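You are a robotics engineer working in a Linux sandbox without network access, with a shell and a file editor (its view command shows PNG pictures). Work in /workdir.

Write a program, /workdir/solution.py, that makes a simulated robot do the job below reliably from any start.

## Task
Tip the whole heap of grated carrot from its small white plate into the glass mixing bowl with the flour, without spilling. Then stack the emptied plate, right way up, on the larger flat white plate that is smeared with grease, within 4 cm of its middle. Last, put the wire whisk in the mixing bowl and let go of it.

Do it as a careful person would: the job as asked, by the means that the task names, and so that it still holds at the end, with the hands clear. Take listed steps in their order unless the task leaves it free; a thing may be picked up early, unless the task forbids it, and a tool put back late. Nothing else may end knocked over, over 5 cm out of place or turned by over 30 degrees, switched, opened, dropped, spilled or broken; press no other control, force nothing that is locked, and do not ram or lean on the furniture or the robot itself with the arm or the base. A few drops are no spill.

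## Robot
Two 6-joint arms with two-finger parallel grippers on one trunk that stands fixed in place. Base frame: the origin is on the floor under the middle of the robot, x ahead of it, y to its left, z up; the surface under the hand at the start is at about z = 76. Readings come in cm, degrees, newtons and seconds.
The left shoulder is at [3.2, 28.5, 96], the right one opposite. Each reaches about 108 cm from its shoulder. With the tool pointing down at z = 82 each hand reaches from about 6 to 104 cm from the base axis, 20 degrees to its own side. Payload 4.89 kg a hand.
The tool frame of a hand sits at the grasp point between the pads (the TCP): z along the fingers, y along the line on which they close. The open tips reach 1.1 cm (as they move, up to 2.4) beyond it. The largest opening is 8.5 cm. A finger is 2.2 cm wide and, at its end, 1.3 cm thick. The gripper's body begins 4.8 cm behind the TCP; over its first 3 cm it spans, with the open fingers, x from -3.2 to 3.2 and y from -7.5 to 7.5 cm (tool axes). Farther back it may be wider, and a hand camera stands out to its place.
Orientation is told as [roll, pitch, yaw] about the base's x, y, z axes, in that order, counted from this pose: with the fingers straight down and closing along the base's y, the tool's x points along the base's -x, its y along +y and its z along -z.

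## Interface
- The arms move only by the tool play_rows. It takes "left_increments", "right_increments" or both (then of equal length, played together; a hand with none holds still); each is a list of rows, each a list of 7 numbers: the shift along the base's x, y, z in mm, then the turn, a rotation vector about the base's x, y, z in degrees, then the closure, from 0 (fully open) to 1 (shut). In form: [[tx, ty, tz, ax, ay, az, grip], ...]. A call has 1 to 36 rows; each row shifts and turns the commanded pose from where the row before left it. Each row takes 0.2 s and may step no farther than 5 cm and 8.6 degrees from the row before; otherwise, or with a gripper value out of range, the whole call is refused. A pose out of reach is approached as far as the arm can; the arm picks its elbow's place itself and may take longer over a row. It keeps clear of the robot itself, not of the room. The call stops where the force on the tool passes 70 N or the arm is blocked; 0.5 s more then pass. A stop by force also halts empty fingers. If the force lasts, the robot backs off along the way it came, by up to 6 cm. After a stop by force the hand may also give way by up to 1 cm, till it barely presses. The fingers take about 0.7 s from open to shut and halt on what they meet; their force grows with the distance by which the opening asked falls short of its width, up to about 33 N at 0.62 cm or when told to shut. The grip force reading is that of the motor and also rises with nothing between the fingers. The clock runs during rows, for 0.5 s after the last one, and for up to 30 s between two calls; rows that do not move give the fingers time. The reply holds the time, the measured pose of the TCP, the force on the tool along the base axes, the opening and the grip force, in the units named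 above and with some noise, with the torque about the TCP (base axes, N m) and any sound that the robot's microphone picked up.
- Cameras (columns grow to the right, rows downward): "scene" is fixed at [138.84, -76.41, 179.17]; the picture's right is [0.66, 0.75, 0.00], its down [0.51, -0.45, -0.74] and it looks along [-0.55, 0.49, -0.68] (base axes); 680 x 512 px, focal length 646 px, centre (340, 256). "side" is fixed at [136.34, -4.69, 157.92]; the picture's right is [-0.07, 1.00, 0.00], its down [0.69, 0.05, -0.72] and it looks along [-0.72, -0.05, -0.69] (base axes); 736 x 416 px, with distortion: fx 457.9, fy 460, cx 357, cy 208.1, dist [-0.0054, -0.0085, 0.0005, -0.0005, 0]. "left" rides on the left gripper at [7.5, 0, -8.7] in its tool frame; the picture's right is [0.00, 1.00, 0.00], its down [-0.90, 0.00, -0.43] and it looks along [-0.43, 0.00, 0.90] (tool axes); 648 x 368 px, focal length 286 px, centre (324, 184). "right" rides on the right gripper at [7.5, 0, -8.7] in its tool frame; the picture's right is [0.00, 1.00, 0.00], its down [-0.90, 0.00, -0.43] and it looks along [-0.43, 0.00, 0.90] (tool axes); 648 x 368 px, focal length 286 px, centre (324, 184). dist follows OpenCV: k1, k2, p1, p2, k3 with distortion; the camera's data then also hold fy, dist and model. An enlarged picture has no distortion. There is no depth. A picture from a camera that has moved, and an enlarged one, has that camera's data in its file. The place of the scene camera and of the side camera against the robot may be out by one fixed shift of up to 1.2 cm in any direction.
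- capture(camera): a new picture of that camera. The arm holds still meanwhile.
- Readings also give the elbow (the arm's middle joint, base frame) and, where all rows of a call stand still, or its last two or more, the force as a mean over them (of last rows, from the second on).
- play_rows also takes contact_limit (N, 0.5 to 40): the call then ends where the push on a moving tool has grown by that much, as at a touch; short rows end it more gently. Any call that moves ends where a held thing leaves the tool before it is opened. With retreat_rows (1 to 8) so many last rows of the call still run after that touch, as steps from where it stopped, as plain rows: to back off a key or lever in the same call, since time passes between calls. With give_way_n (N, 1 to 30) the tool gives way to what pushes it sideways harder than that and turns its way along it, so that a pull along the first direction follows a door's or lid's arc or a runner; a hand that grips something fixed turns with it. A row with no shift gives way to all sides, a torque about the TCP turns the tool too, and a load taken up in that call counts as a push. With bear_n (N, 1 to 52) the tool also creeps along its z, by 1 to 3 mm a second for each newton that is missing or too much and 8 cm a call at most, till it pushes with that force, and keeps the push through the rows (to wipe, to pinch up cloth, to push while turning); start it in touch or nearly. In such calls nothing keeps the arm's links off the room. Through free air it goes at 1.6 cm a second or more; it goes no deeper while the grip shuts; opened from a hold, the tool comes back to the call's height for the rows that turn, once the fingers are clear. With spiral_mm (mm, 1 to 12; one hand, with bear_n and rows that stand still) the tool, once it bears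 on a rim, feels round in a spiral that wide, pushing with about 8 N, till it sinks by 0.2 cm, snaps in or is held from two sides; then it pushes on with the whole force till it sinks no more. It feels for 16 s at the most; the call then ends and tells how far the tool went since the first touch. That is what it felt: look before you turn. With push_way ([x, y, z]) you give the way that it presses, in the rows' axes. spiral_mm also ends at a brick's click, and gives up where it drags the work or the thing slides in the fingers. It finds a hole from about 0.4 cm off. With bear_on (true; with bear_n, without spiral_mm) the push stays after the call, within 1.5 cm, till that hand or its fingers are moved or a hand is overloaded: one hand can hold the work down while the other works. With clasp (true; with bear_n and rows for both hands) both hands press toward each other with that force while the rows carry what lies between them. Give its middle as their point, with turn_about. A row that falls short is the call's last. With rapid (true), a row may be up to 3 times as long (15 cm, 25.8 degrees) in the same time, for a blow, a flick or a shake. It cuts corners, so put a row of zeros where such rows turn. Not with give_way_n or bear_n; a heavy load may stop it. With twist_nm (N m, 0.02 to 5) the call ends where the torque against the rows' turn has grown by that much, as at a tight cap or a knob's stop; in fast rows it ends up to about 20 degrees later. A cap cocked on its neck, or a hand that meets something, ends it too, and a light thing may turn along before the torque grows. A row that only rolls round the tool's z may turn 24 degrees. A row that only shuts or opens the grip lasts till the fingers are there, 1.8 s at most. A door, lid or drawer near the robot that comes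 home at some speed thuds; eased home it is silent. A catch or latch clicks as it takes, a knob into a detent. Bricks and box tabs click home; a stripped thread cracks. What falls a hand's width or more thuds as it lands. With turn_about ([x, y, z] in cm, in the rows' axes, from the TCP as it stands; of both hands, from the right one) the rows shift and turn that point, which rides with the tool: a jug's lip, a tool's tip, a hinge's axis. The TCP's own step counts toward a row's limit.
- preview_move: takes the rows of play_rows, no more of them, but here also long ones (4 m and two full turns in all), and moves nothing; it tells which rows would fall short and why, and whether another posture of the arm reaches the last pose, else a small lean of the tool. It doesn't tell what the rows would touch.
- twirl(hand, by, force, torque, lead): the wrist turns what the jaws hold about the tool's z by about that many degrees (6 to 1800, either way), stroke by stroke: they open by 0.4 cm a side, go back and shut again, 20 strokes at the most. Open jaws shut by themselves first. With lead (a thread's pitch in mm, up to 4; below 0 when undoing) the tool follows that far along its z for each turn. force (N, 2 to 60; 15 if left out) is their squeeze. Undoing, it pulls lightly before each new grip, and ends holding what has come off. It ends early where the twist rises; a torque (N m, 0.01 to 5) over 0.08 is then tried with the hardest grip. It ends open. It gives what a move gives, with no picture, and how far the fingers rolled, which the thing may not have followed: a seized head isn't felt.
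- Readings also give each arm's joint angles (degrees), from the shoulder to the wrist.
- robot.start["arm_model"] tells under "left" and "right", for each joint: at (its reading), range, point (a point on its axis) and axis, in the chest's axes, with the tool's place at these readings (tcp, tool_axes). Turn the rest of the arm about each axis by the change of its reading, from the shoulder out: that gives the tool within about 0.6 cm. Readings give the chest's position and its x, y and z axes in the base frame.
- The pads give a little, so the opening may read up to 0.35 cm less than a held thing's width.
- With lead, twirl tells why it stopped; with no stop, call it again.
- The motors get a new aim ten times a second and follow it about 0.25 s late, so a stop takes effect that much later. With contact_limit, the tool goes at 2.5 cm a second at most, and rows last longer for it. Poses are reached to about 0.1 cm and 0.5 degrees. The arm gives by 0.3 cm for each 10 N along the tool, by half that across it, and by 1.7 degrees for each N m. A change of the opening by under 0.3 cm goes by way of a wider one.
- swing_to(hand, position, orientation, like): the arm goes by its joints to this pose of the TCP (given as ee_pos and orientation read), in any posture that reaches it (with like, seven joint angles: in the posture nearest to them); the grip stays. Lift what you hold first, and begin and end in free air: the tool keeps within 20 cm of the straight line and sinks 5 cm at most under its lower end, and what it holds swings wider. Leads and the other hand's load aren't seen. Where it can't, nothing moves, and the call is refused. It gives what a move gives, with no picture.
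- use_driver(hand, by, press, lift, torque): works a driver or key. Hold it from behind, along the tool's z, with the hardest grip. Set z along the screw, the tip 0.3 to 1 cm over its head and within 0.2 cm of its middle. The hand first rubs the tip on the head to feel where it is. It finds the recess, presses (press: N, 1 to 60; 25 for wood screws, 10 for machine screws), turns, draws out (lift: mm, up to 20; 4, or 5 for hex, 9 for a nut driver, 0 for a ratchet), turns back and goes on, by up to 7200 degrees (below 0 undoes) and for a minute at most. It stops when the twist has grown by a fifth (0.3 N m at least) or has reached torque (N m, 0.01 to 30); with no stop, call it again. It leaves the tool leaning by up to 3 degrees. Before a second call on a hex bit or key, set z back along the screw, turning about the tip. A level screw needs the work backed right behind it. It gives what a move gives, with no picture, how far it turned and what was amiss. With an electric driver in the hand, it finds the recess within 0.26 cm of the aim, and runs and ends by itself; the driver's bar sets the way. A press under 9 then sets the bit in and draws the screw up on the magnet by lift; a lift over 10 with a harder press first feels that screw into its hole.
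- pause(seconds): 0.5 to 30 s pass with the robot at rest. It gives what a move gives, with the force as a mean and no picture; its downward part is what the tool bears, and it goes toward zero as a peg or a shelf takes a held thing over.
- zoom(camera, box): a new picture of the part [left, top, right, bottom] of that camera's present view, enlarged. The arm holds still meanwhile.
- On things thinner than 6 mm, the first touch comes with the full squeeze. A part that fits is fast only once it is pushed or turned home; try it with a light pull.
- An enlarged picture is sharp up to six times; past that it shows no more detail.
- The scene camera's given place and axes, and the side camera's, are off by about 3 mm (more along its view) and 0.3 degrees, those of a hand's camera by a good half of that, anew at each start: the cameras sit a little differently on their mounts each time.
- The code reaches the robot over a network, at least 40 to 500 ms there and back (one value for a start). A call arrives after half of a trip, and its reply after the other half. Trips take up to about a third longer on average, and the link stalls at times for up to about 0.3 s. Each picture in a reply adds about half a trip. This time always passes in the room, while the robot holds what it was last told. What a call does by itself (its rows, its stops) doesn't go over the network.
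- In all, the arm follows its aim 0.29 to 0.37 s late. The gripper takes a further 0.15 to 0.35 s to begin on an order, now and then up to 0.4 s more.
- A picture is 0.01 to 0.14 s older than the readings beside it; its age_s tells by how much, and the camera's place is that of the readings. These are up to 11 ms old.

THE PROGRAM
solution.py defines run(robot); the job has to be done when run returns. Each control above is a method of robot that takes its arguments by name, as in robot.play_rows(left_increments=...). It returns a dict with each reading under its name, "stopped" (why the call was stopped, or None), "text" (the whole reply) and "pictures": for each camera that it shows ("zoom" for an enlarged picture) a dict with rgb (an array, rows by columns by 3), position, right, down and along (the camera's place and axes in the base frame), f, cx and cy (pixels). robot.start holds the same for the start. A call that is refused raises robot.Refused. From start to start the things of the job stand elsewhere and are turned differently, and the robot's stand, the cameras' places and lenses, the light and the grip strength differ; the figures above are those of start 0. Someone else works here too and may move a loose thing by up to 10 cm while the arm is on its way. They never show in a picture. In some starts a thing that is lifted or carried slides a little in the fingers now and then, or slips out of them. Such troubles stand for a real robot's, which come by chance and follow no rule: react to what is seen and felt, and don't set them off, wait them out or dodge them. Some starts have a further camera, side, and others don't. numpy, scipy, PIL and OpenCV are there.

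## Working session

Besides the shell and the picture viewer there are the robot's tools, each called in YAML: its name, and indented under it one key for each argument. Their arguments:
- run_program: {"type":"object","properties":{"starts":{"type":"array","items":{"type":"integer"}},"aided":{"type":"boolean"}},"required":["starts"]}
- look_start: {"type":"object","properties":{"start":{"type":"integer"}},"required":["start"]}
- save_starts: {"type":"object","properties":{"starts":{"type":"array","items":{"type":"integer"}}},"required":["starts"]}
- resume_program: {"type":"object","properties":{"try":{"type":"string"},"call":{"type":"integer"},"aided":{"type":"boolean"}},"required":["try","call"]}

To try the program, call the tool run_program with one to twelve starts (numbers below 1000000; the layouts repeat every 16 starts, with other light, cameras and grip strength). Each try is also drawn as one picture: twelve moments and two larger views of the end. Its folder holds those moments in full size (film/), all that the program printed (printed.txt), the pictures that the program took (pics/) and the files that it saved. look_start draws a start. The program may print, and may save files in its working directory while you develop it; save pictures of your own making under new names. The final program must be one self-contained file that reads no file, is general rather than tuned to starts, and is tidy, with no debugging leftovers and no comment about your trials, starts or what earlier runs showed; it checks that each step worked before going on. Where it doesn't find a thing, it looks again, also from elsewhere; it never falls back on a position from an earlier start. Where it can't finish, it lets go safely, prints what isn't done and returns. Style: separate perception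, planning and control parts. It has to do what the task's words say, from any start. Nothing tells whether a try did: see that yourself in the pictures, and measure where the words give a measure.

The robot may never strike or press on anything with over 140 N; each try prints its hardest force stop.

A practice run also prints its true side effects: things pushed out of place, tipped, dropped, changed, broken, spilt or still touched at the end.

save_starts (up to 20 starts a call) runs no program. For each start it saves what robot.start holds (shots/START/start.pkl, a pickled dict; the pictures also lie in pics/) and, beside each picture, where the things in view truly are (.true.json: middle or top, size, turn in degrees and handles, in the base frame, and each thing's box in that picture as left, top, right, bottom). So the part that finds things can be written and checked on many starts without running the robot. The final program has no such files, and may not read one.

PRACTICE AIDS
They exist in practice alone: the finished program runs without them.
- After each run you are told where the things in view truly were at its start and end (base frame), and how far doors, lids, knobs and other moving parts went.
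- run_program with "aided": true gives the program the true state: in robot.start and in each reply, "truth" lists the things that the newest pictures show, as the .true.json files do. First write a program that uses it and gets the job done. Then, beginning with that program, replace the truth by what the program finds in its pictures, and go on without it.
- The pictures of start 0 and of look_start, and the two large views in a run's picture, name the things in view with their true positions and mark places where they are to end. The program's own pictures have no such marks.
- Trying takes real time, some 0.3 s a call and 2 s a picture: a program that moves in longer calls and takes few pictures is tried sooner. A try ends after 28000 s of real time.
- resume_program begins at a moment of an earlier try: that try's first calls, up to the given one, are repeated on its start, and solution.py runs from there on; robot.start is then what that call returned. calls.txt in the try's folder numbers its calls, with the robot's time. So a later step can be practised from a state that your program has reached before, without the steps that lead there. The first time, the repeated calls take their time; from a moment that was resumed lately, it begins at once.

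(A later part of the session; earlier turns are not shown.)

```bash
    """A tool pose that shows the target in the free part of the hand camera's picture."""
    sight = leaning_pose(target, azimuth, off_vertical)[:3, 2]
    return leaning_pose(target - distance * sight, azimuth, off_vertical - 14) @ shift([-7.5, 0, 8.7])


def plan_watch(reach, target):
    """A pose from which a hand watches the target from its own side."""
    inward, options = -np.sign(reach.arm.base[1]), []
    for aside, off_vertical, distance in product((40, 55, 70, 85, 100), (25, 35, 45), (40, 47, 55, 65)):
        pose = looking_pose(target, inward * aside, off_vertical, distance)
        cost = abs(aside - 55) / 500 + abs(off_vertical - 35) / 200 + distance / 150
        options.append((reach.merit(pose[None], 7.0), cost, pose))
    return best_of(options)


def rim_pinch(camera_side, dip, depth):
    """The tool's pose in the dish's frame: pads about the wall, at the dish's -x side."""
    along = turn(Y, dip)[:3, 0]
    pose = shift(-DISH.radius * X + (depth - TIP_REACH) * along)
    pose[:3, :3] = np.column_stack([camera_side * Y, np.cross(along, camera_side * Y), along])
    return pose


def pinch_depth(grip):
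    """How far the fingertips reach over the rim of a dish that sits so in the tool."""
    x, y, z = carry(np.linalg.inv(grip), TIP_REACH * UP[None])[0]
    return np.array([DISH.radius - np.hypot(x, y), 0, z]) @ turn(Y, HELD_DIP)[:3, 0]


def level_pose(middle, azimuth):
    return shift(middle) @ turn(UP, azimuth)


@dataclass
class Grasp:
    """Tool poses on the way to a thing, and the thing's pose in the tool once it is held."""
    hover: np.ndarray
    way_down: list
    way_in: list
    grip: np.ndarray


def plan_pinch(arm, dish, bowl, things):
    """Choose where to pinch the rim, and on which side the camera leaves room to pour.

    Once the tips are over the rim, the lower finger rises to the wall, clear of the table.
    """
    others = apart_from(dish, things)
    reach, outward, options = Reach(arm, True, others, PINCH_GAP), azimuth_of(dish.middle - arm.base), []
    raised = shift(0.45 * turn(Y, PINCH_DIP)[:3, 2])
    for side in (-1, 1):
        grip = np.linalg.inv(rim_pinch(side, HELD_DIP, PINCH_DEPTH - 0.1))
        onward = max(merit - cost for merit, cost, _ in pour_options(arm, grip, bowl, others))
        outside, entry, deep = (rim_pinch(side, PINCH_DIP, depth) for depth in (-2.1, 0.8, PINCH_DEPTH))
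        for aside in np.arange(-90, 91, 3.0):
            frame = level_pose(dish.middle, outward + aside)
            hover, ready = frame @ shift([-2, 0, 14]) @ outside, frame @ outside
            way_in = [frame @ entry, frame @ raised @ entry, frame @ raised @ deep]
            merit = reach.merit(densify([hover, ready, *way_in, shift(12 * UP) @ way_in[-1]], 3), 3.0)
            options.append((min(merit, onward), abs(aside) / 400 + (1 - merit) / 5,
                            Grasp(hover, [ready], way_in, grip)))
    return best_of(options)


@dataclass
class Pour:
    """The dish tips about its lip, which stays just short of the bowl's middle."""
    bowl: Round
    grip: np.ndarray
    lip: float          # the lip's angle on the dish, from the side opposite the fingers
    azimuth: float      # the way the carrot slides at first
    swing: float        # by how much that way turns until the full tilt

    def tool(self, tilt):
        azimuth = self.azimuth + self.swing * np.clip((tilt - 20) / (FULL_TILT - 20), 0, 1)
        short = np.interp(tilt, (0, 80, FULL_TILT), (2.0, 2.0, 3.0))
        height = np.interp(tilt, (0, SAFE_TILT, 60, FULL_TILT),
                           (CARRY_HEIGHT, self.bowl.z + 3.0, self.bowl.z, self.bowl.z - 0.3))
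        lip = level_pose([self.bowl.x, self.bowl.y, height] - short * heading(azimuth), azimuth)
        fingers = azimuth_of(self.grip[:3, :3].T @ place_of(self.grip))
        return (lip @ turn(Y, tilt) @ shift(-DISH.radius * X) @ turn(UP, -self.lip - fingers)
                @ np.linalg.inv(self.grip))

    def path(self, first, last, step=3.0):
        count = 1 + int(np.ceil(abs(last - first) / step))
        return [self.tool(tilt) for tilt in np.linspace(first, last, count)]

    @property
    def hover(self):
        return shift(7 * UP) @ self.tool(0)

    @property
    def sweep(self):
        path = self.path(0, FULL_TILT, 15)
        return np.array([self.hover, *path, shift(max(SHAKES) * UP) @ path[-1]])


def pour_options(arm, grip, bowl, things):
    """Ways to tip the dish sideways, with the camera's side up, as (merit, cost, pour)."""
    loaded = Reach(arm, True, apart_from(bowl, things), load=carry_balls(grip, DISH_BALLS))
    bare = Reach(arm, True, [bowl])
    camera_side, outward = np.sign(grip[0, 1]), azimuth_of(bowl.middle - arm.base)
    for lip, aside, swing in product((55, 65, 75, 85), range(-50, 41, 10), (-30, -15, 0, 15, 30)):
        pour = Pour(bowl, grip, -camera_side * lip, outward + aside - camera_side * lip, swing)
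        path = pour.sweep
        merit = min(loaded.merit(path), bare.merit(path, 2.0))
        yield merit, (lip - 55) / 300 + abs(swing) / 300 + abs(aside) / 1000, pour


@dataclass
class Placing:
    """Tool poses over a place and with the load at rest there, and the hand's next move."""
    hover: np.ndarray
    rest: np.ndarray
    onward: np.ndarray

    @property
    def sweep(self):
        return densify([self.hover, self.rest], 5, 10)


def plan_set_down(arm, grip, dish, things, now):
    """Set the dish down at the given place, its far side first, and draw the fingers out."""
    others = apart_from(dish, things)
    loaded = Reach(arm, True, others, load=carry_balls(grip, DISH_BALLS))
    bare, tool, options = Reach(arm, True, others, 2.6), np.linalg.inv(grip), []
    for azimuth in np.arange(-60, 140, 5.0):
        foot = level_pose(dish.middle - DISH_DEPTH * UP, azimuth) @ shift(DISH_FOOT * X) @ turn(Y, 4)
        rest = foot @ shift(DISH_DEPTH * UP - DISH_FOOT * X) @ turn(UP, -azimuth_of(-place_of(tool))) @ tool
        placing = Placing(shift(13 * UP) @ rest, rest, 0.8 * UP - 4.8 * heading(azimuth_of(rest[:3, 2])))
        clear = shift(placing.onward + 0.6 * UP) @ rest
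        merit = min(loaded.merit(placing.sweep),
                    bare.merit(densify([rest, clear, shift(14 * UP) @ clear], 3), 2.5))
        options.append((merit, abs(azimuth - azimuth_of(now[:3, 2])) / 600, placing))
    return best_of(options)


def plan_pick(arm, whisk, bowl, things):
    """Grip the whisk's handle across, leaning towards the wires so that the bowl is in reach."""
    reach, azimuth, options = Reach(arm, False, things, WHISK_GAP), azimuth_of(whisk[:3, 0]), []
    facing = azimuth + 180 * (heading(azimuth) @ (place_of(whisk) - arm.base) < 0)
    hover = looking_pose(carry(whisk, 3 * X[None])[0], facing, 15, 33)
    for lean, flip, along in product((40, 34, 28, 20, 10, 0, -15), (0, 180), (-1.0, -2.5)):
        tips = carry(whisk, np.array([[along, 0, -1.0]]))[0] + 0.8 * abs(np.sin(np.radians(lean))) * UP
        grasp = leaning_pose(tips, azimuth, lean) @ turn(UP, flip) @ shift((0.1 - TIP_REACH) * UP)
        ready = grasp @ shift(-5.0 * UP)
        pick = Grasp(hover, [shift(10 * UP) @ ready, ready], [grasp], np.linalg.inv(grasp) @ whisk)
        merit = reach.merit(densify([*pick.way_down, grasp, shift(16 * UP) @ grasp], 3), 2.0)
        if merit > 0:
            merit = min(merit, max(option[0] for option in lay_options(arm, pick.grip, bowl, things)))
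        options.append((merit, abs(lean - 28) / 200 + flip / 1000 + abs(along) / 30, pick))
    return best_of(options)


def on_rim(bowl, azimuth):
    """Where a whisk that points that way across the bowl's middle bears on the rim."""
    return level_pose(bowl.middle - (bowl.radius - 0.4) * heading(azimuth), azimuth)


def settled_whisk(bowl, azimuth):
    return on_rim(bowl, azimuth) @ turn(Y, WHISK_REST_PITCH) @ shift([-1.4, 0, HANDLE_RADIUS + 0.25])


def lay_options(arm, grip, bowl, things):
    """Ways to lean the whisk on the rim with its wires in the bowl, as (merit, cost, placing)."""
    reach = Reach(arm, False, apart_from(bowl, things), WHISK_GAP, carry_balls(grip, WHISK_BALLS))
    to_tip = (bowl.radius - 0.4 + BOWL_INSIDE) / np.cos(np.radians(WHISK_PITCH)) - 2.2
    tool = shift([to_tip - WHISK_TIP, 0, HANDLE_RADIUS]) @ np.linalg.inv(grip)
    for aside in np.arange(-60, 61, 5.0):
        rim = on_rim(bowl, azimuth_of(bowl.middle - arm.base) + aside)
        pitched = rim @ turn(Y, WHISK_PITCH)
        lay = Placing(rim @ shift([-1, 0, 7.5]) @ tool, pitched @ tool, 4.0 * pitched[:3, 0])
        home = shift(0.7 * lay.onward) @ lay.rest
        path = [lay.hover, shift(2 * UP) @ lay.rest, lay.rest, home, home @ shift(-7 * UP)]
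        yield reach.merit(densify(path, 3), 3.0), abs(aside) / 400, lay
EOF
cat > src/d_control.py <<'EOF'


# ======================================================================================
# Control: moving the hands, taking pictures, and the steps of the job with their checks
# ======================================================================================

MAX_ROWS = 36
ATTEMPTS = 6
HOME = {"right": (60, -34, 118), "left": (55, 40, 118)}
SAFE_HEIGHT = TABLE + 28
WORKPLACE, WORKPLACE_REACH = (72, -5), 52       # the part of the table that is searched
NEARBY = 13                                     # how far a thing may have been moved
STACK_TOLERANCE = 3.2

# Places of the TCP, with azimuth and lean, from which the hands scan the table. The rounds
# after the first three are only made while something is still missing.
SCAN = [{"right": ((50, -28, 118), 0, 0), "left": ((50, 18, 118), 0, 0)},
        {"right": ((66, -30, 115), 0, 12), "left": ((66, 20, 115), -10, 12)},
        {"right": ((76, -38, 113), 25, 28), "left": ((76, 0, 113), -20, 22)},
        {"left": ((78, 28, 116), -30, 20), "right": ((78, -16, 116), 10, 20)},
        {"right": ((52, -40, 112), 50, 15), "left": ((52, 10, 112), -50, 15)}]


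class Trouble(Exception):
    """A step did not work out."""


@dataclass
class Load:
    """A held thing: its pose in the tool, its shape, and the least opening that shows it."""
    grip: np.ndarray
    shape: np.ndarray
    least_width: float
    taken_at: np.ndarray = None


class Hand:
    """One arm with its gripper."""

    def __init__(self, robot, side):
        self.robot, self.side, self.reading = robot, side, robot.start
        self.arm = Kinematics(robot.start, side)
        self.gap = OPENING
        self.load = self.other = None

    def call(self, control, **arguments):
        """Use a control of the robot and keep its readings; return why it stopped, if it did."""
        try:
            self.reading = self.other.reading = control(**arguments)
        except self.robot.Refused as refusal:
            raise Trouble(f"the robot refused a move ({refusal})") from refusal
        return self.reading["stopped"]

    def read(self, name):
        return np.array(self.reading[f"{self.side}_{name}"], float)

    @property
    def pose(self):
        pose = shift(self.read("ee_pos"))
        pose[:3, :3] = Rotation.from_euler("xyz", self.read("orientation"), degrees=True).as_matrix()
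        return pose @ TOOL_DOWN

    @property
    def width(self):
        return float(self.read("width"))

    @property
    def wrist_over(self):
        return bool(self.read("joint angles")[5] < 0)

    @property
    def load_lost(self):
        return self.load is not None and self.width < self.load.least_width

    def reach(self, things=(), beside=None):
        load = carry_balls(self.load.grip, self.load.shape) if self.load else None
        return Reach(self.arm, self.wrist_over, things, max(self.width, self.gap), load, beside)

    def play(self, path, gaps=None, **options):
        """Play one row for each step of the path; return why it was stopped, if it was."""
        gaps = np.full(len(path) - 1, self.gap) if gaps is None else gaps
        rows, self.gap = [], gaps[-1]
        for a, b, gap in zip(path, path[1:], gaps):
            move, spin = step_between(a, b)
            rows.append([*(10 * move), *spin, np.clip(1 - gap / OPENING, 0, 1)])
        for part in np.array_split(np.array(rows), np.ceil(len(rows) / MAX_ROWS)):
            stopped = self.call(self.robot.play_rows, **{f"{self.side}_increments": part.tolist()}, **options)
            if self.load_lost or self.other.load_lost:
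                raise Trouble("the held thing slipped out of the fingers")
            if stopped:
                return stopped
        return None

    def move(self, *poses, step=3.0, angle=6.0, **options):
        """Go smoothly through the poses, and check that the hand got there."""
        self.check_arrival(poses[-1], self.play(eased([self.pose, *poses], step, angle), **options))

    def check_arrival(self, goal, stopped):
        move, spin = step_between(self.pose, goal)
        if stopped or np.linalg.norm(move) > 1.0 or np.linalg.norm(spin) > 4:
            raise Trouble(f"the {self.side} hand did not get there ({stopped or 'it fell short'})")

    def feel(self, *poses, force, step=0.25):
        """Creep through the poses until a touch; true if there was one."""
        return bool(self.play(densify([self.pose, *poses], step, 2.0), contact_limit=force))

    def travel(self, goal, things):
        """Go to the goal by a way that keeps clear of the things and of the other arm."""
        way = self.reach(things, self.other.reach().swept([self.other.pose])).route(self.pose, goal)
        if way is None:
            raise Trouble(f"there is no free way for the {self.side} hand")
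        step, angle = (2.5, 4.0) if self.load else (4.5, 8.0)
        self.move(*way[1:], step=step, angle=angle)

    def park(self, things):
        """Go home; a load stays as level as it is."""
        if self.load or self.wrist_over:
            self.travel(shift(HOME[self.side] - place_of(self.pose)) @ self.pose, things)
        else:
            self.travel(leaning_pose(HOME[self.side], 0, 10), things)

    def set_posture(self, wrist_over, things):
        """Hang the wrist over a nearly level tool, or point the tool down; done at home."""
        if self.wrist_over == wrist_over:
            return
        self.park(things)
        goal = leaning_pose(HOME[self.side], 0, 10)
        if wrist_over:
            goal = leaning_pose(HOME[self.side], 10, 90 - PINCH_DIP) @ turn(UP, 90)
        joints = self.arm.solve(goal[None], wrist_over)[0][0]
        orientation = Rotation.from_matrix((goal @ TOOL_DOWN)[:3, :3]).as_euler("xyz", degrees=True)
        self.check_arrival(goal, self.call(
            self.robot.swing_to, hand=self.side, position=place_of(goal).tolist(),
            orientation=orientation.tolist(), like=np.insert(joints, 2, 0).tolist()))

    def take(self, load, lift):
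        """Shut the fingers on a thing and lift it."""
        self.play([self.pose] * 4, np.zeros(3))
        if not load.least_width < self.width < load.least_width + 1.2:
            self.play([self.pose] * 4, np.full(3, self.width + 1.6))
            self.move(self.pose @ shift(-5 * UP), step=1.0)
            raise Trouble("the fingers did not close on the thing")
        self.load = replace(load, taken_at=self.pose)
        self.move(shift(lift * UP) @ self.pose, step=1.5)

    def let_go(self, gap, rise=0.0):
        """Open the fingers slowly, rising so that a finger under the thing sinks less."""
        self.load = None
        self.play([shift(height * UP) @ self.pose for height in np.linspace(0, rise, 7)],
                  np.linspace(self.width + 0.2, gap, 6))

    def shake(self, stroke):
        low = self.pose
        stopped = self.play([low] + [shift(stroke * UP) @ low, low] * 4 + [low] * 3, rapid=True)
        self.check_arrival(low, stopped)

    def withdraw(self):
        """Forget a load that has dropped, and rise clear of the things on the table."""
        self.call(self.robot.pause, seconds=1.0)
        for hand in (self, self.other):
            if hand.load_lost:
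                hand.load = None
        if self.pose[2, 3] < SAFE_HEIGHT - 1:
            self.feel(shift((SAFE_HEIGHT - self.pose[2, 3]) * UP) @ self.pose, force=20, step=0.5)


class Eyes:
    """Takes pictures, and blanks out what the robot hides in them."""

    def __init__(self, robot, hands):
        self.robot, self.hands = robot, {hand.side: hand for hand in hands}
        self.start_poses = {hand.side: hand.pose for hand in hands}

    def picture(self, hand):
        return self.robot.capture(camera=hand.side)["pictures"][hand.side]

    def close_up(self, camera, target, radius):
        """An enlarged picture of what lies within the radius around the target."""
        first = self.robot.start["pictures"][camera]
        pose, size = camera_pose(first), first["rgb"].shape[1::-1]
        if camera in self.hands:
            pose = self.hands[camera].pose @ np.linalg.inv(self.start_poses[camera]) @ pose
        ray = carry(np.linalg.inv(pose), target[None])[0]
        scale = first["f"] / max(ray[2], 10.0)
        middle = np.clip((first["cx"], first["cy"]) + scale * ray[:2], 0, size)
        box = np.clip([middle - scale * radius, middle + scale * radius], 0, size).astype(int)
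        return self.robot.zoom(camera=camera, box=box.ravel().tolist())["pictures"]["zoom"]

    def views(self, *pictures, show_loads=False):
        blockers = []
        for hand in self.hands.values():
            blockers.extend(skins(Reach(hand.arm, hand.wrist_over, (), hand.width).swept([hand.pose])))
            if hand.load and not show_loads:
                blockers.append(skins(carry_balls(hand.pose @ hand.load.grip, hand.load.shape)).reshape(-1, 3))
        return [View(picture, blockers) for picture in pictures]


class Job:
    """The right hand handles the dish and the left the whisk; the idle one watches."""

    def __init__(self, robot):
        self.left, self.right = Hand(robot, "left"), Hand(robot, "right")
        self.left.other, self.right.other = self.right, self.left
        self.eyes = Eyes(robot, (self.left, self.right))
        self.places = {}        # the round things that stand on the table, by name
        self.whisk = None       # the whisk's pose, while it lies on the table
        self.dish_origin = None

    @property
    def things(self):
        return list(self.places.values())

    def run(self):
        steps = [("tip the carrot into the bowl", self.tip_carrot),
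                 ("stack the emptied plate", self.stack_dish),
                 ("put the whisk in the bowl", self.put_whisk)]
        while steps and self.persist(*steps[0]):
            steps.pop(0)
        self.persist("let go and clear the hands", self.clear_hands)
        print("Not done: " + "; ".join(name for name, _ in steps) + "." if steps else "The job is done.")

    def persist(self, name, step):
        """Try a step again and again, each time from how things then are."""
        for attempt in range(ATTEMPTS):
            try:
                if attempt:
                    self.right.withdraw()
                    self.left.withdraw()
                step()
                return True
            except Trouble as trouble:
                print(f"Trying to {name}: {trouble}.")
        return False

    # ---- Keeping track of the things

    def survey(self, *needed, whisk=False):
        """If one of the needed things is missing, scan the table with the empty hands."""
        def missing():
            return [thing.name for thing in needed if thing.name not in self.places] + (
                ["whisk"] if whisk and self.whisk is None else [])

        if not missing():
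            return
        for hand in (self.right, self.left):
            if hand.load:
                hand.park(self.things)
            else:
                hand.gap = OPENING
                hand.set_posture(False, self.things)
        views = []
        for count, stations in enumerate(SCAN, 1):
            for side, station in stations.items():
                hand = self.eyes.hands[side]
                if not hand.load:
                    hand.travel(leaning_pose(*station), self.things)
                    views += self.eyes.views(self.eyes.picture(hand))
            if count >= 3:
                self.search(views, needed, whisk)
                if not missing():
                    return
        raise Trouble("the " + " and the ".join(missing()) + " cannot be found")

    def search(self, views, needed, whisk):
        for thing in (*OBSTACLES, *needed, STACKED_DISH):
            if thing.name not in self.places and thing.name in [one.name for one in (*OBSTACLES, *needed)]:
                found = find_round(views, thing.at(WORKPLACE), WORKPLACE_REACH)
                if found:
                    self.places[thing.name] = found
        if whisk and self.whisk is None:
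            self.whisk = find_whisk(views, WORKPLACE, WORKPLACE_REACH)

    def relocate(self, thing, views):
        """Update the thing's place, and those of obstacles in view; return how far it moved."""
        for name in [one.name for one in OBSTACLES if one.name in self.places]:
            self.places[name] = find_round(views, self.places[name], NEARBY) or self.places[name]
        before = self.places.pop(thing.name)
        found = find_round(views, before, NEARBY)
        if found is None:
            raise Trouble(f"the {thing.name} is no longer in sight")
        self.places[thing.name] = found
        return found.distance(before)

    def approach(self, hand, plan, look, watched=None):
        """Hover as planned and look, until a look brings nothing new; return the last plan."""
        news = np.inf
        for _ in range(ATTEMPTS):
            chosen = plan()
            if chosen is None:
                raise Trouble(f"the {hand.side} hand has no room or reach for it")
            if watched:
                self.watch(hand.other, self.places[watched.name], hand.reach().swept(chosen.sweep))
            hand.travel(chosen.hover, self.things)
            if news < 1.5:
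                return chosen
            news = look()
        raise Trouble("things do not stay where they are")

    def watch(self, hand, thing, keep_off):
        """Have the idle hand look at the thing, clear of where the other arm is and will be."""
        hand.gap = OPENING
        hand.set_posture(False, self.things)
        beside = np.vstack([keep_off, hand.other.reach().swept([hand.other.pose])])
        pose = plan_watch(hand.reach(self.things, beside), thing.middle)
        if pose is None:
            raise Trouble(f"there is no room to watch the {thing.name}")
        hand.travel(pose, self.things)

    def look_with_both(self, hand, thing):
        target = self.places[thing.name].middle + 4 * UP
        return self.eyes.picture(hand), self.eyes.close_up(hand.other.side, target, 21)

    def look_at_dish_over(self, thing):
        """Update how the dish sits in the hand and where the thing under it stands."""
        hand, pictures = self.right, self.look_with_both(self.right, thing)
        grip = find_held_dish(self.eyes.views(*pictures, show_loads=True), hand.pose, hand.load.grip)
        if grip is None:
            raise Trouble("the plate is not seen in the hand")
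        slide = np.linalg.norm(place_of(grip) - place_of(hand.load.grip))
        hand.load.grip = grip
        return max(slide, self.relocate(thing, self.eyes.views(*pictures)))

    # ---- The dish

    def pick_up_dish(self):
        hand = self.right
        self.left.park(self.things)
        hand.set_posture(True, self.things)
        hand.gap = PINCH_GAP
        pinch = self.approach(
            hand, lambda: plan_pinch(hand.arm, self.places[DISH.name], self.places[BOWL.name], self.things),
            lambda: self.relocate(DISH, self.eyes.views(self.eyes.picture(hand))))
        hand.move(*pinch.way_down, step=0.5, contact_limit=8)
        dish = self.places[DISH.name]
        seen = find_round(self.eyes.views(self.eyes.picture(hand)), dish, NEARBY)
        if seen is None or seen.distance(dish) > 2.0:
            raise Trouble("the plate is not where it was")
        hand.feel(*pinch.way_in, force=4)
        if np.linalg.norm(place_of(hand.pose) - place_of(pinch.way_in[-1])) > 0.9:
            hand.move(hand.pose @ shift(-5 * UP), step=1.0)
            raise Trouble("the fingers did not get over the plate's rim")
        hand.move(hand.pose @ shift(-0.1 * UP))
        self.dish_origin = self.places.pop(DISH.name)
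        hand.take(Load(pinch.grip, DISH_BALLS, 0.15), lift=12)

    def set_dish_down(self, placing):
        """Lower the dish from over its place until it bears, and draw the fingers out."""
        hand = self.right
        if not hand.feel(shift(-2 * UP) @ placing.rest, force=2.5):
            raise Trouble("there is nothing under the plate")
        hand.let_go(2.6, rise=0.6)
        hand.move(shift(placing.onward) @ hand.pose, step=1.0)
        hand.move(shift(14 * UP) @ hand.pose)

    def put_dish_back(self):
        hand = self.right
        placing = plan_set_down(hand.arm, hand.load.grip, self.dish_origin, self.things, hand.load.taken_at)
        if placing is None:
            raise Trouble("there is no room to put the plate back")
        hand.travel(placing.hover, self.things)
        self.set_dish_down(placing)
        self.places[DISH.name] = self.dish_origin

    def carrot_on_dish(self, picture):
        view, = self.eyes.views(picture, show_loads=True)
        return carrot_share(view, self.right.pose @ self.right.load.grip, DISH.radius - 1)

    def bowl_from_afar(self, bowl, reach):
        """The score and the place that the fixed camera gives the bowl."""
        views = self.eyes.views(self.eyes.close_up("scene", self.places[BOWL.name].middle, 14))
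        return best_places(views, bowl, reach, 0.1)[0]

    def tip_carrot(self):
        hand = self.right
        self.survey(BOWL, PLATTER, *([] if hand.load else [DISH]), whisk=not self.places)
        if not hand.load:
            self.pick_up_dish()
        pour = self.approach(
            hand, lambda: best_of(pour_options(hand.arm, hand.load.grip, self.places[BOWL.name], self.things)),
            lambda: self.look_at_dish_over(BOWL), watched=BOWL)
        if pinch_depth(hand.load.grip) < 1.5:
            self.put_dish_back()
            raise Trouble("the plate had slid too far out of the fingers")
        score, seen = self.bowl_from_afar(pour.bowl, 2.0)
        hand.move(*pour.path(0, SAFE_TILT), step=2.0, angle=4.0)
        if score > 0.25 and self.bowl_from_afar(seen, 0.3)[0] < score / 2:
            hand.move(*pour.path(SAFE_TILT, 0), pour.hover, step=2.0, angle=4.0)
            raise Trouble("the bowl is not where it was")
        hand.move(*pour.path(SAFE_TILT, FULL_TILT), step=2.0, angle=3.0)
        for stroke in SHAKES:
            if self.carrot_on_dish(self.eyes.picture(hand)) > 0.003:
                hand.shake(stroke)
        hand.move(*pour.path(FULL_TILT, 0), pour.hover, angle=5.0)
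        if self.carrot_on_dish(self.eyes.close_up("left", place_of(hand.pose @ hand.load.grip), 12)) > 0.06:
            raise Trouble("carrot is left on the plate")

    def stack_dish(self):
        hand = self.right
        self.survey(PLATTER, BOWL, *([] if hand.load else [DISH]))
        if not hand.load:
            off = self.places[DISH.name].distance(self.places[PLATTER.name])
            if off < PLATTER.radius:
                self.places[DISH.name] = STACKED_DISH.at(self.places[DISH.name].middle)
            if off < STACK_TOLERANCE:
                return
            self.pick_up_dish()
        placing = self.approach(
            hand, lambda: plan_set_down(hand.arm, hand.load.grip, STACKED_DISH.at(self.places[PLATTER.name].middle),
                                        self.things, hand.load.taken_at),
            lambda: self.look_at_dish_over(PLATTER), watched=PLATTER)
        hand.move(shift(5 * UP) @ placing.rest, step=1.5)
        platter = self.places[PLATTER.name]
        seen = find_round(self.eyes.views(*self.look_with_both(hand, PLATTER)), platter, NEARBY)
        if seen is None or seen.distance(platter) > 1.5:
            raise Trouble("the greasy plate is not where it was")
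        self.set_dish_down(placing)
        views = self.eyes.views(*self.look_with_both(hand, PLATTER))
        dish = find_round(views, STACKED_DISH.at(platter.middle), NEARBY)
        self.places[PLATTER.name] = platter = find_round(views, platter, NEARBY) or platter
        if dish is None or dish.distance(platter) > STACK_TOLERANCE:
            raise Trouble("the plate is not seen in the middle of the greasy plate")
        self.places[DISH.name] = dish

    # ---- The whisk

    def relocate_whisk(self, views):
        before, self.whisk = self.whisk, find_whisk(views, place_of(self.whisk), NEARBY)
        if self.whisk is None:
            raise Trouble("the whisk is no longer in sight")
        return np.linalg.norm(carry(self.whisk, WHISK_BALLS[:, :3]) - carry(before, WHISK_BALLS[:, :3]), axis=1).max()

    def pick_up_whisk(self):
        hand = self.left
        self.right.gap = hand.gap = OPENING
        self.right.park(self.things)
        pick = self.approach(
            hand, lambda: plan_pick(hand.arm, self.whisk, self.places[BOWL.name], self.things),
            lambda: self.relocate_whisk(self.eyes.views(self.eyes.close_up("left", carry(self.whisk, 7 * X[None])[0], 16))))
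        hand.gap = WHISK_GAP
        hand.travel(pick.way_down[0], self.things)
        hand.move(*pick.way_down[1:], step=0.5, contact_limit=8)
        score, seen = fit_whisk(self.eyes.views(self.eyes.picture(hand)), self.whisk)
        if score < 0.7 * WHISK_PROOF or abs((np.linalg.inv(self.whisk) @ seen)[1, 3]) > 0.9:
            raise Trouble("the whisk is not where it was")
        hand.feel(*pick.way_in, force=4)
        if np.linalg.norm(place_of(hand.pose) - place_of(pick.way_in[-1])) > 0.9:
            raise Trouble("the fingers did not get around the whisk's handle")
        grip = np.linalg.inv(hand.pose) @ self.whisk
        hand.take(Load(grip, WHISK_BALLS, 1.2), lift=16)

    def put_whisk_back(self):
        hand, rest = self.left, self.left.load.taken_at
        hand.travel(shift(16 * UP) @ rest, self.things)
        hand.feel(shift(0.2 * UP) @ rest, force=2.5)
        hand.let_go(WHISK_GAP)
        hand.move(hand.pose @ shift(-7 * UP), step=1.0)

    def put_whisk(self):
        hand = self.left
        self.survey(BOWL, whisk=not hand.load)
        if not hand.load:
            self.pick_up_whisk()
        lay = self.approach(
            hand, lambda: best_of(lay_options(hand.arm, hand.load.grip, self.places[BOWL.name], self.things)),
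            lambda: self.relocate(BOWL, self.eyes.views(*self.look_with_both(hand, BOWL))), watched=BOWL)
        hand.move(shift(2.5 * UP) @ lay.rest, step=0.5, angle=3.0, contact_limit=8)
        bowl = self.places[BOWL.name]
        seen = find_round(self.eyes.views(*self.look_with_both(hand, BOWL)), bowl, NEARBY)
        if seen is None or seen.distance(bowl) > 1.5:
            raise Trouble("the bowl is not where it was")
        if not hand.feel(shift(-2 * UP) @ lay.rest, force=1.5, step=0.08):
            raise Trouble("the bowl's rim was not felt")
        hand.move(shift(0.2 * UP) @ hand.pose)
        hand.feel(shift(lay.onward) @ hand.pose, force=1.5, step=0.08)
        hand.let_go(3.0)
        hand.move(hand.pose @ shift(-7 * UP), step=1.0)
        hand.gap = OPENING
        hand.travel(looking_pose(bowl.middle - 4 * heading(azimuth_of(lay.onward)), azimuth_of(lay.onward), 25, 40), self.things)
        views = self.eyes.views(*self.look_with_both(hand, BOWL))
        if fit_whisk(views, settled_whisk(bowl, azimuth_of(lay.onward)))[0] < WHISK_PROOF:
            self.whisk = None
            raise Trouble("the whisk is not seen in the bowl")

    def clear_hands(self):
        if self.right.load:
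            self.put_dish_back()
        if self.left.load:
            self.put_whisk_back()
        self.left.park(self.things)
        self.right.park(self.things)


def run(robot):
    Job(robot).run()
EOF
cat > dev/t1.py <<'EOF'
import pickle,time
for f in ('a_head','b_see','c_plan','d_control'): exec(open(f'/workdir/src/{f}.py').read())
np.set_printoptions(precision=1,suppress=True)
st=pickle.load(open('/workdir/shots/0/start.pkl','rb')); R=Kinematics(st,'right'); L=Kinematics(st,'left')
top=lambda o:max(o,key=lambda o:o[0]-o[1])
for dx,dy in product((-5,0,5),(-5,0,5)):
    o=lambda M,x,y: M.at((x+dx,y+dy))
    dish=o(DISH,90.9,-21.7); bowl=o(BOWL,93.3,-2.5); plat=o(PLATTER,47,-12)
    things=[bowl,plat,dish,o(OBSTACLES[0],80,-10.3),o(OBSTACLES[1],74.7,-38.7),o(OBSTACLES[2],105.2,-13.9)]
    t=time.time()
    P=plan_pinch(R,dish,bowl,things); things.remove(dish); g=P.way_in[-1]
    m,c,p=top(pour_options(R,P.grip,bowl,things))
    RR=Reach(R,True,things,0.4,carry_balls(P.grip,DISH_BALLS)); W=plan_watch(Reach(L,False,things,8.5,beside=RR.swept([*p.sweep,shift(12*UP)@g])),bowl.middle)
    S=plan_set_down(R,P.grip,STACKED_DISH.at(plat.middle),things,g); B=plan_set_down(R,P.grip,dish,things,g)
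    W2=plan_watch(Reach(L,False,things,8.5,beside=RR.swept([*S.sweep,p.hover])),plat.middle)
    wh=lying_whisk([73.5+dx,17.4+dy],-11); K=plan_pick(L,wh,bowl,things)
    m2,c,l=top(lay_options(L,K.grip,bowl,things))
    W3=plan_watch(Reach(R,False,things,8.5,beside=Reach(L,False,things).swept(l.sweep)),bowl.middle)
    print(dx,dy,'pinch az %.0f side %d depth %.1f'%(azimuth_of(g[:3,2]),np.sign(g[1,0]),pinch_depth(P.grip)),f'pour {m:.2f} lip {p.lip:.0f} az {p.azimuth:.0f} sw {p.swing}','W',place_of(W),place_of(W2),place_of(W3),'set az %.0f back %s'%(azimuth_of(-S.onward),B and round(azimuth_of(-B.onward))),'lean %.0f'%np.degrees(np.arccos(-K.way_in[0][2,2])),'lay %.2f %.0f'%(m2,azimuth_of(l.onward)),'%.1fs'%(time.time()-t))
print(P.hover[:3,:3],(leaning_pose(HOME['right'], 10, 90 - PINCH_DIP) @ turn(UP, 90))[:3,:3], R.solve((leaning_pose(HOME['right'], 10, 90 - PINCH_DIP) @ turn(UP, 90))[None],True)[:2],R.solve(P.hover[None],True)[:2])
EOF
python3 dev/t1.py
```

```text
-5 -5 pinch az 11 side 1 depth 2.8 pour 1.00 lip -65 az -72 sw 0 W [ 76.3  25.4 127.4] [ 32.4   9.3 113.3] [ 83.9 -19.6 112.3] set az -5 back 15 lean 28 lay 1.00 -31 2.6s
-5 0 pinch az 11 side 1 depth 2.8 pour 1.00 lip -75 az -59 sw 0 W [ 76.   15.1 124.6] [ 34.7   8.1 117.6] [ 83.9 -14.6 112.3] set az -0 back 15 lean 28 lay 1.00 -28 2.2s
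-5 5 pinch az 12 side 1 depth 2.8 pour 1.00 lip -75 az -57 sw 0 W [ 82.5  18.3 118.1] [ 36.2   8.8 111.1] [ 83.9  -9.6 112.3] set az 10 back 15 lean 28 lay 1.00 -26 2.1s
0 -5 pinch az 10 side 1 depth 2.8 pour 1.00 lip -75 az -63 sw 0 W [ 85.7  13.5 114.6] [ 37.4   9.3 113.3] [ 85.9 -18.  112.3] set az -5 back 15 lean 34 lay 1.00 -30 1.7s
0 0 pinch az 10 side 1 depth 2.8 pour 1.00 lip -75 az -61 sw 0 W [ 85.7  18.5 114.6] [ 39.4   9.  107.6] [ 85.9 -13.  112.3] set az 5 back 15 lean 34 lay 1.00 -27 2.6s
0 5 pinch az 11 side 1 depth 2.8 pour 1.00 lip -75 az -58 sw 0 W [ 85.7  23.5 114.6] [ 34.2  11.3 107.6] [ 83.3 -11.7 109.7] set az 10 back 15 lean 28 lay 1.00 -24 2.1s
5 -5 pinch az 13 side 1 depth 2.8 pour 1.00 lip -75 az -65 sw 0 W [ 78.2  21.2 127.4] [ 44.4   4.  107.6] [ 88.3 -21.7 109.7] set az -0 back 15 lean 40 lay 0.98 -28 1.5s
5 0 pinch az 13 side 1 depth 2.8 pour 0.92 lip -75 az -52 sw -30 W [ 85.5  15.8 114.6] [ 46.2   3.8 111.1] [ 88.3 -16.7 109.7] set az 5 back 15 lean 40 lay 1.00 -26 2.0s
5 5 pinch az 13 side 1 depth 2.8 pour 0.59 lip -85 az -49 sw -15 W [ 85.5  20.8 114.6] [ 50.9   5.8 105.3] [ 88.3 -11.7 109.7] set az 15 back 15 lean 34 lay 1.00 -23 2.3s
[[-0.2  0.6  0.8]
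 [ 1.   0.1  0.2]
 [ 0.   0.8 -0.6]] [[-0.2  0.6  0.8]
 [ 1.   0.1  0.1]
 [-0.   0.8 -0.6]] (array([[ -15.2,   -1.3,   89.4,  -39.6,  -69.6, -105.1]]), array([26.4])) (array([[  4.4,  38.3,  69.1, -17.9, -83.2, -94.8]]), array([40.]))
```

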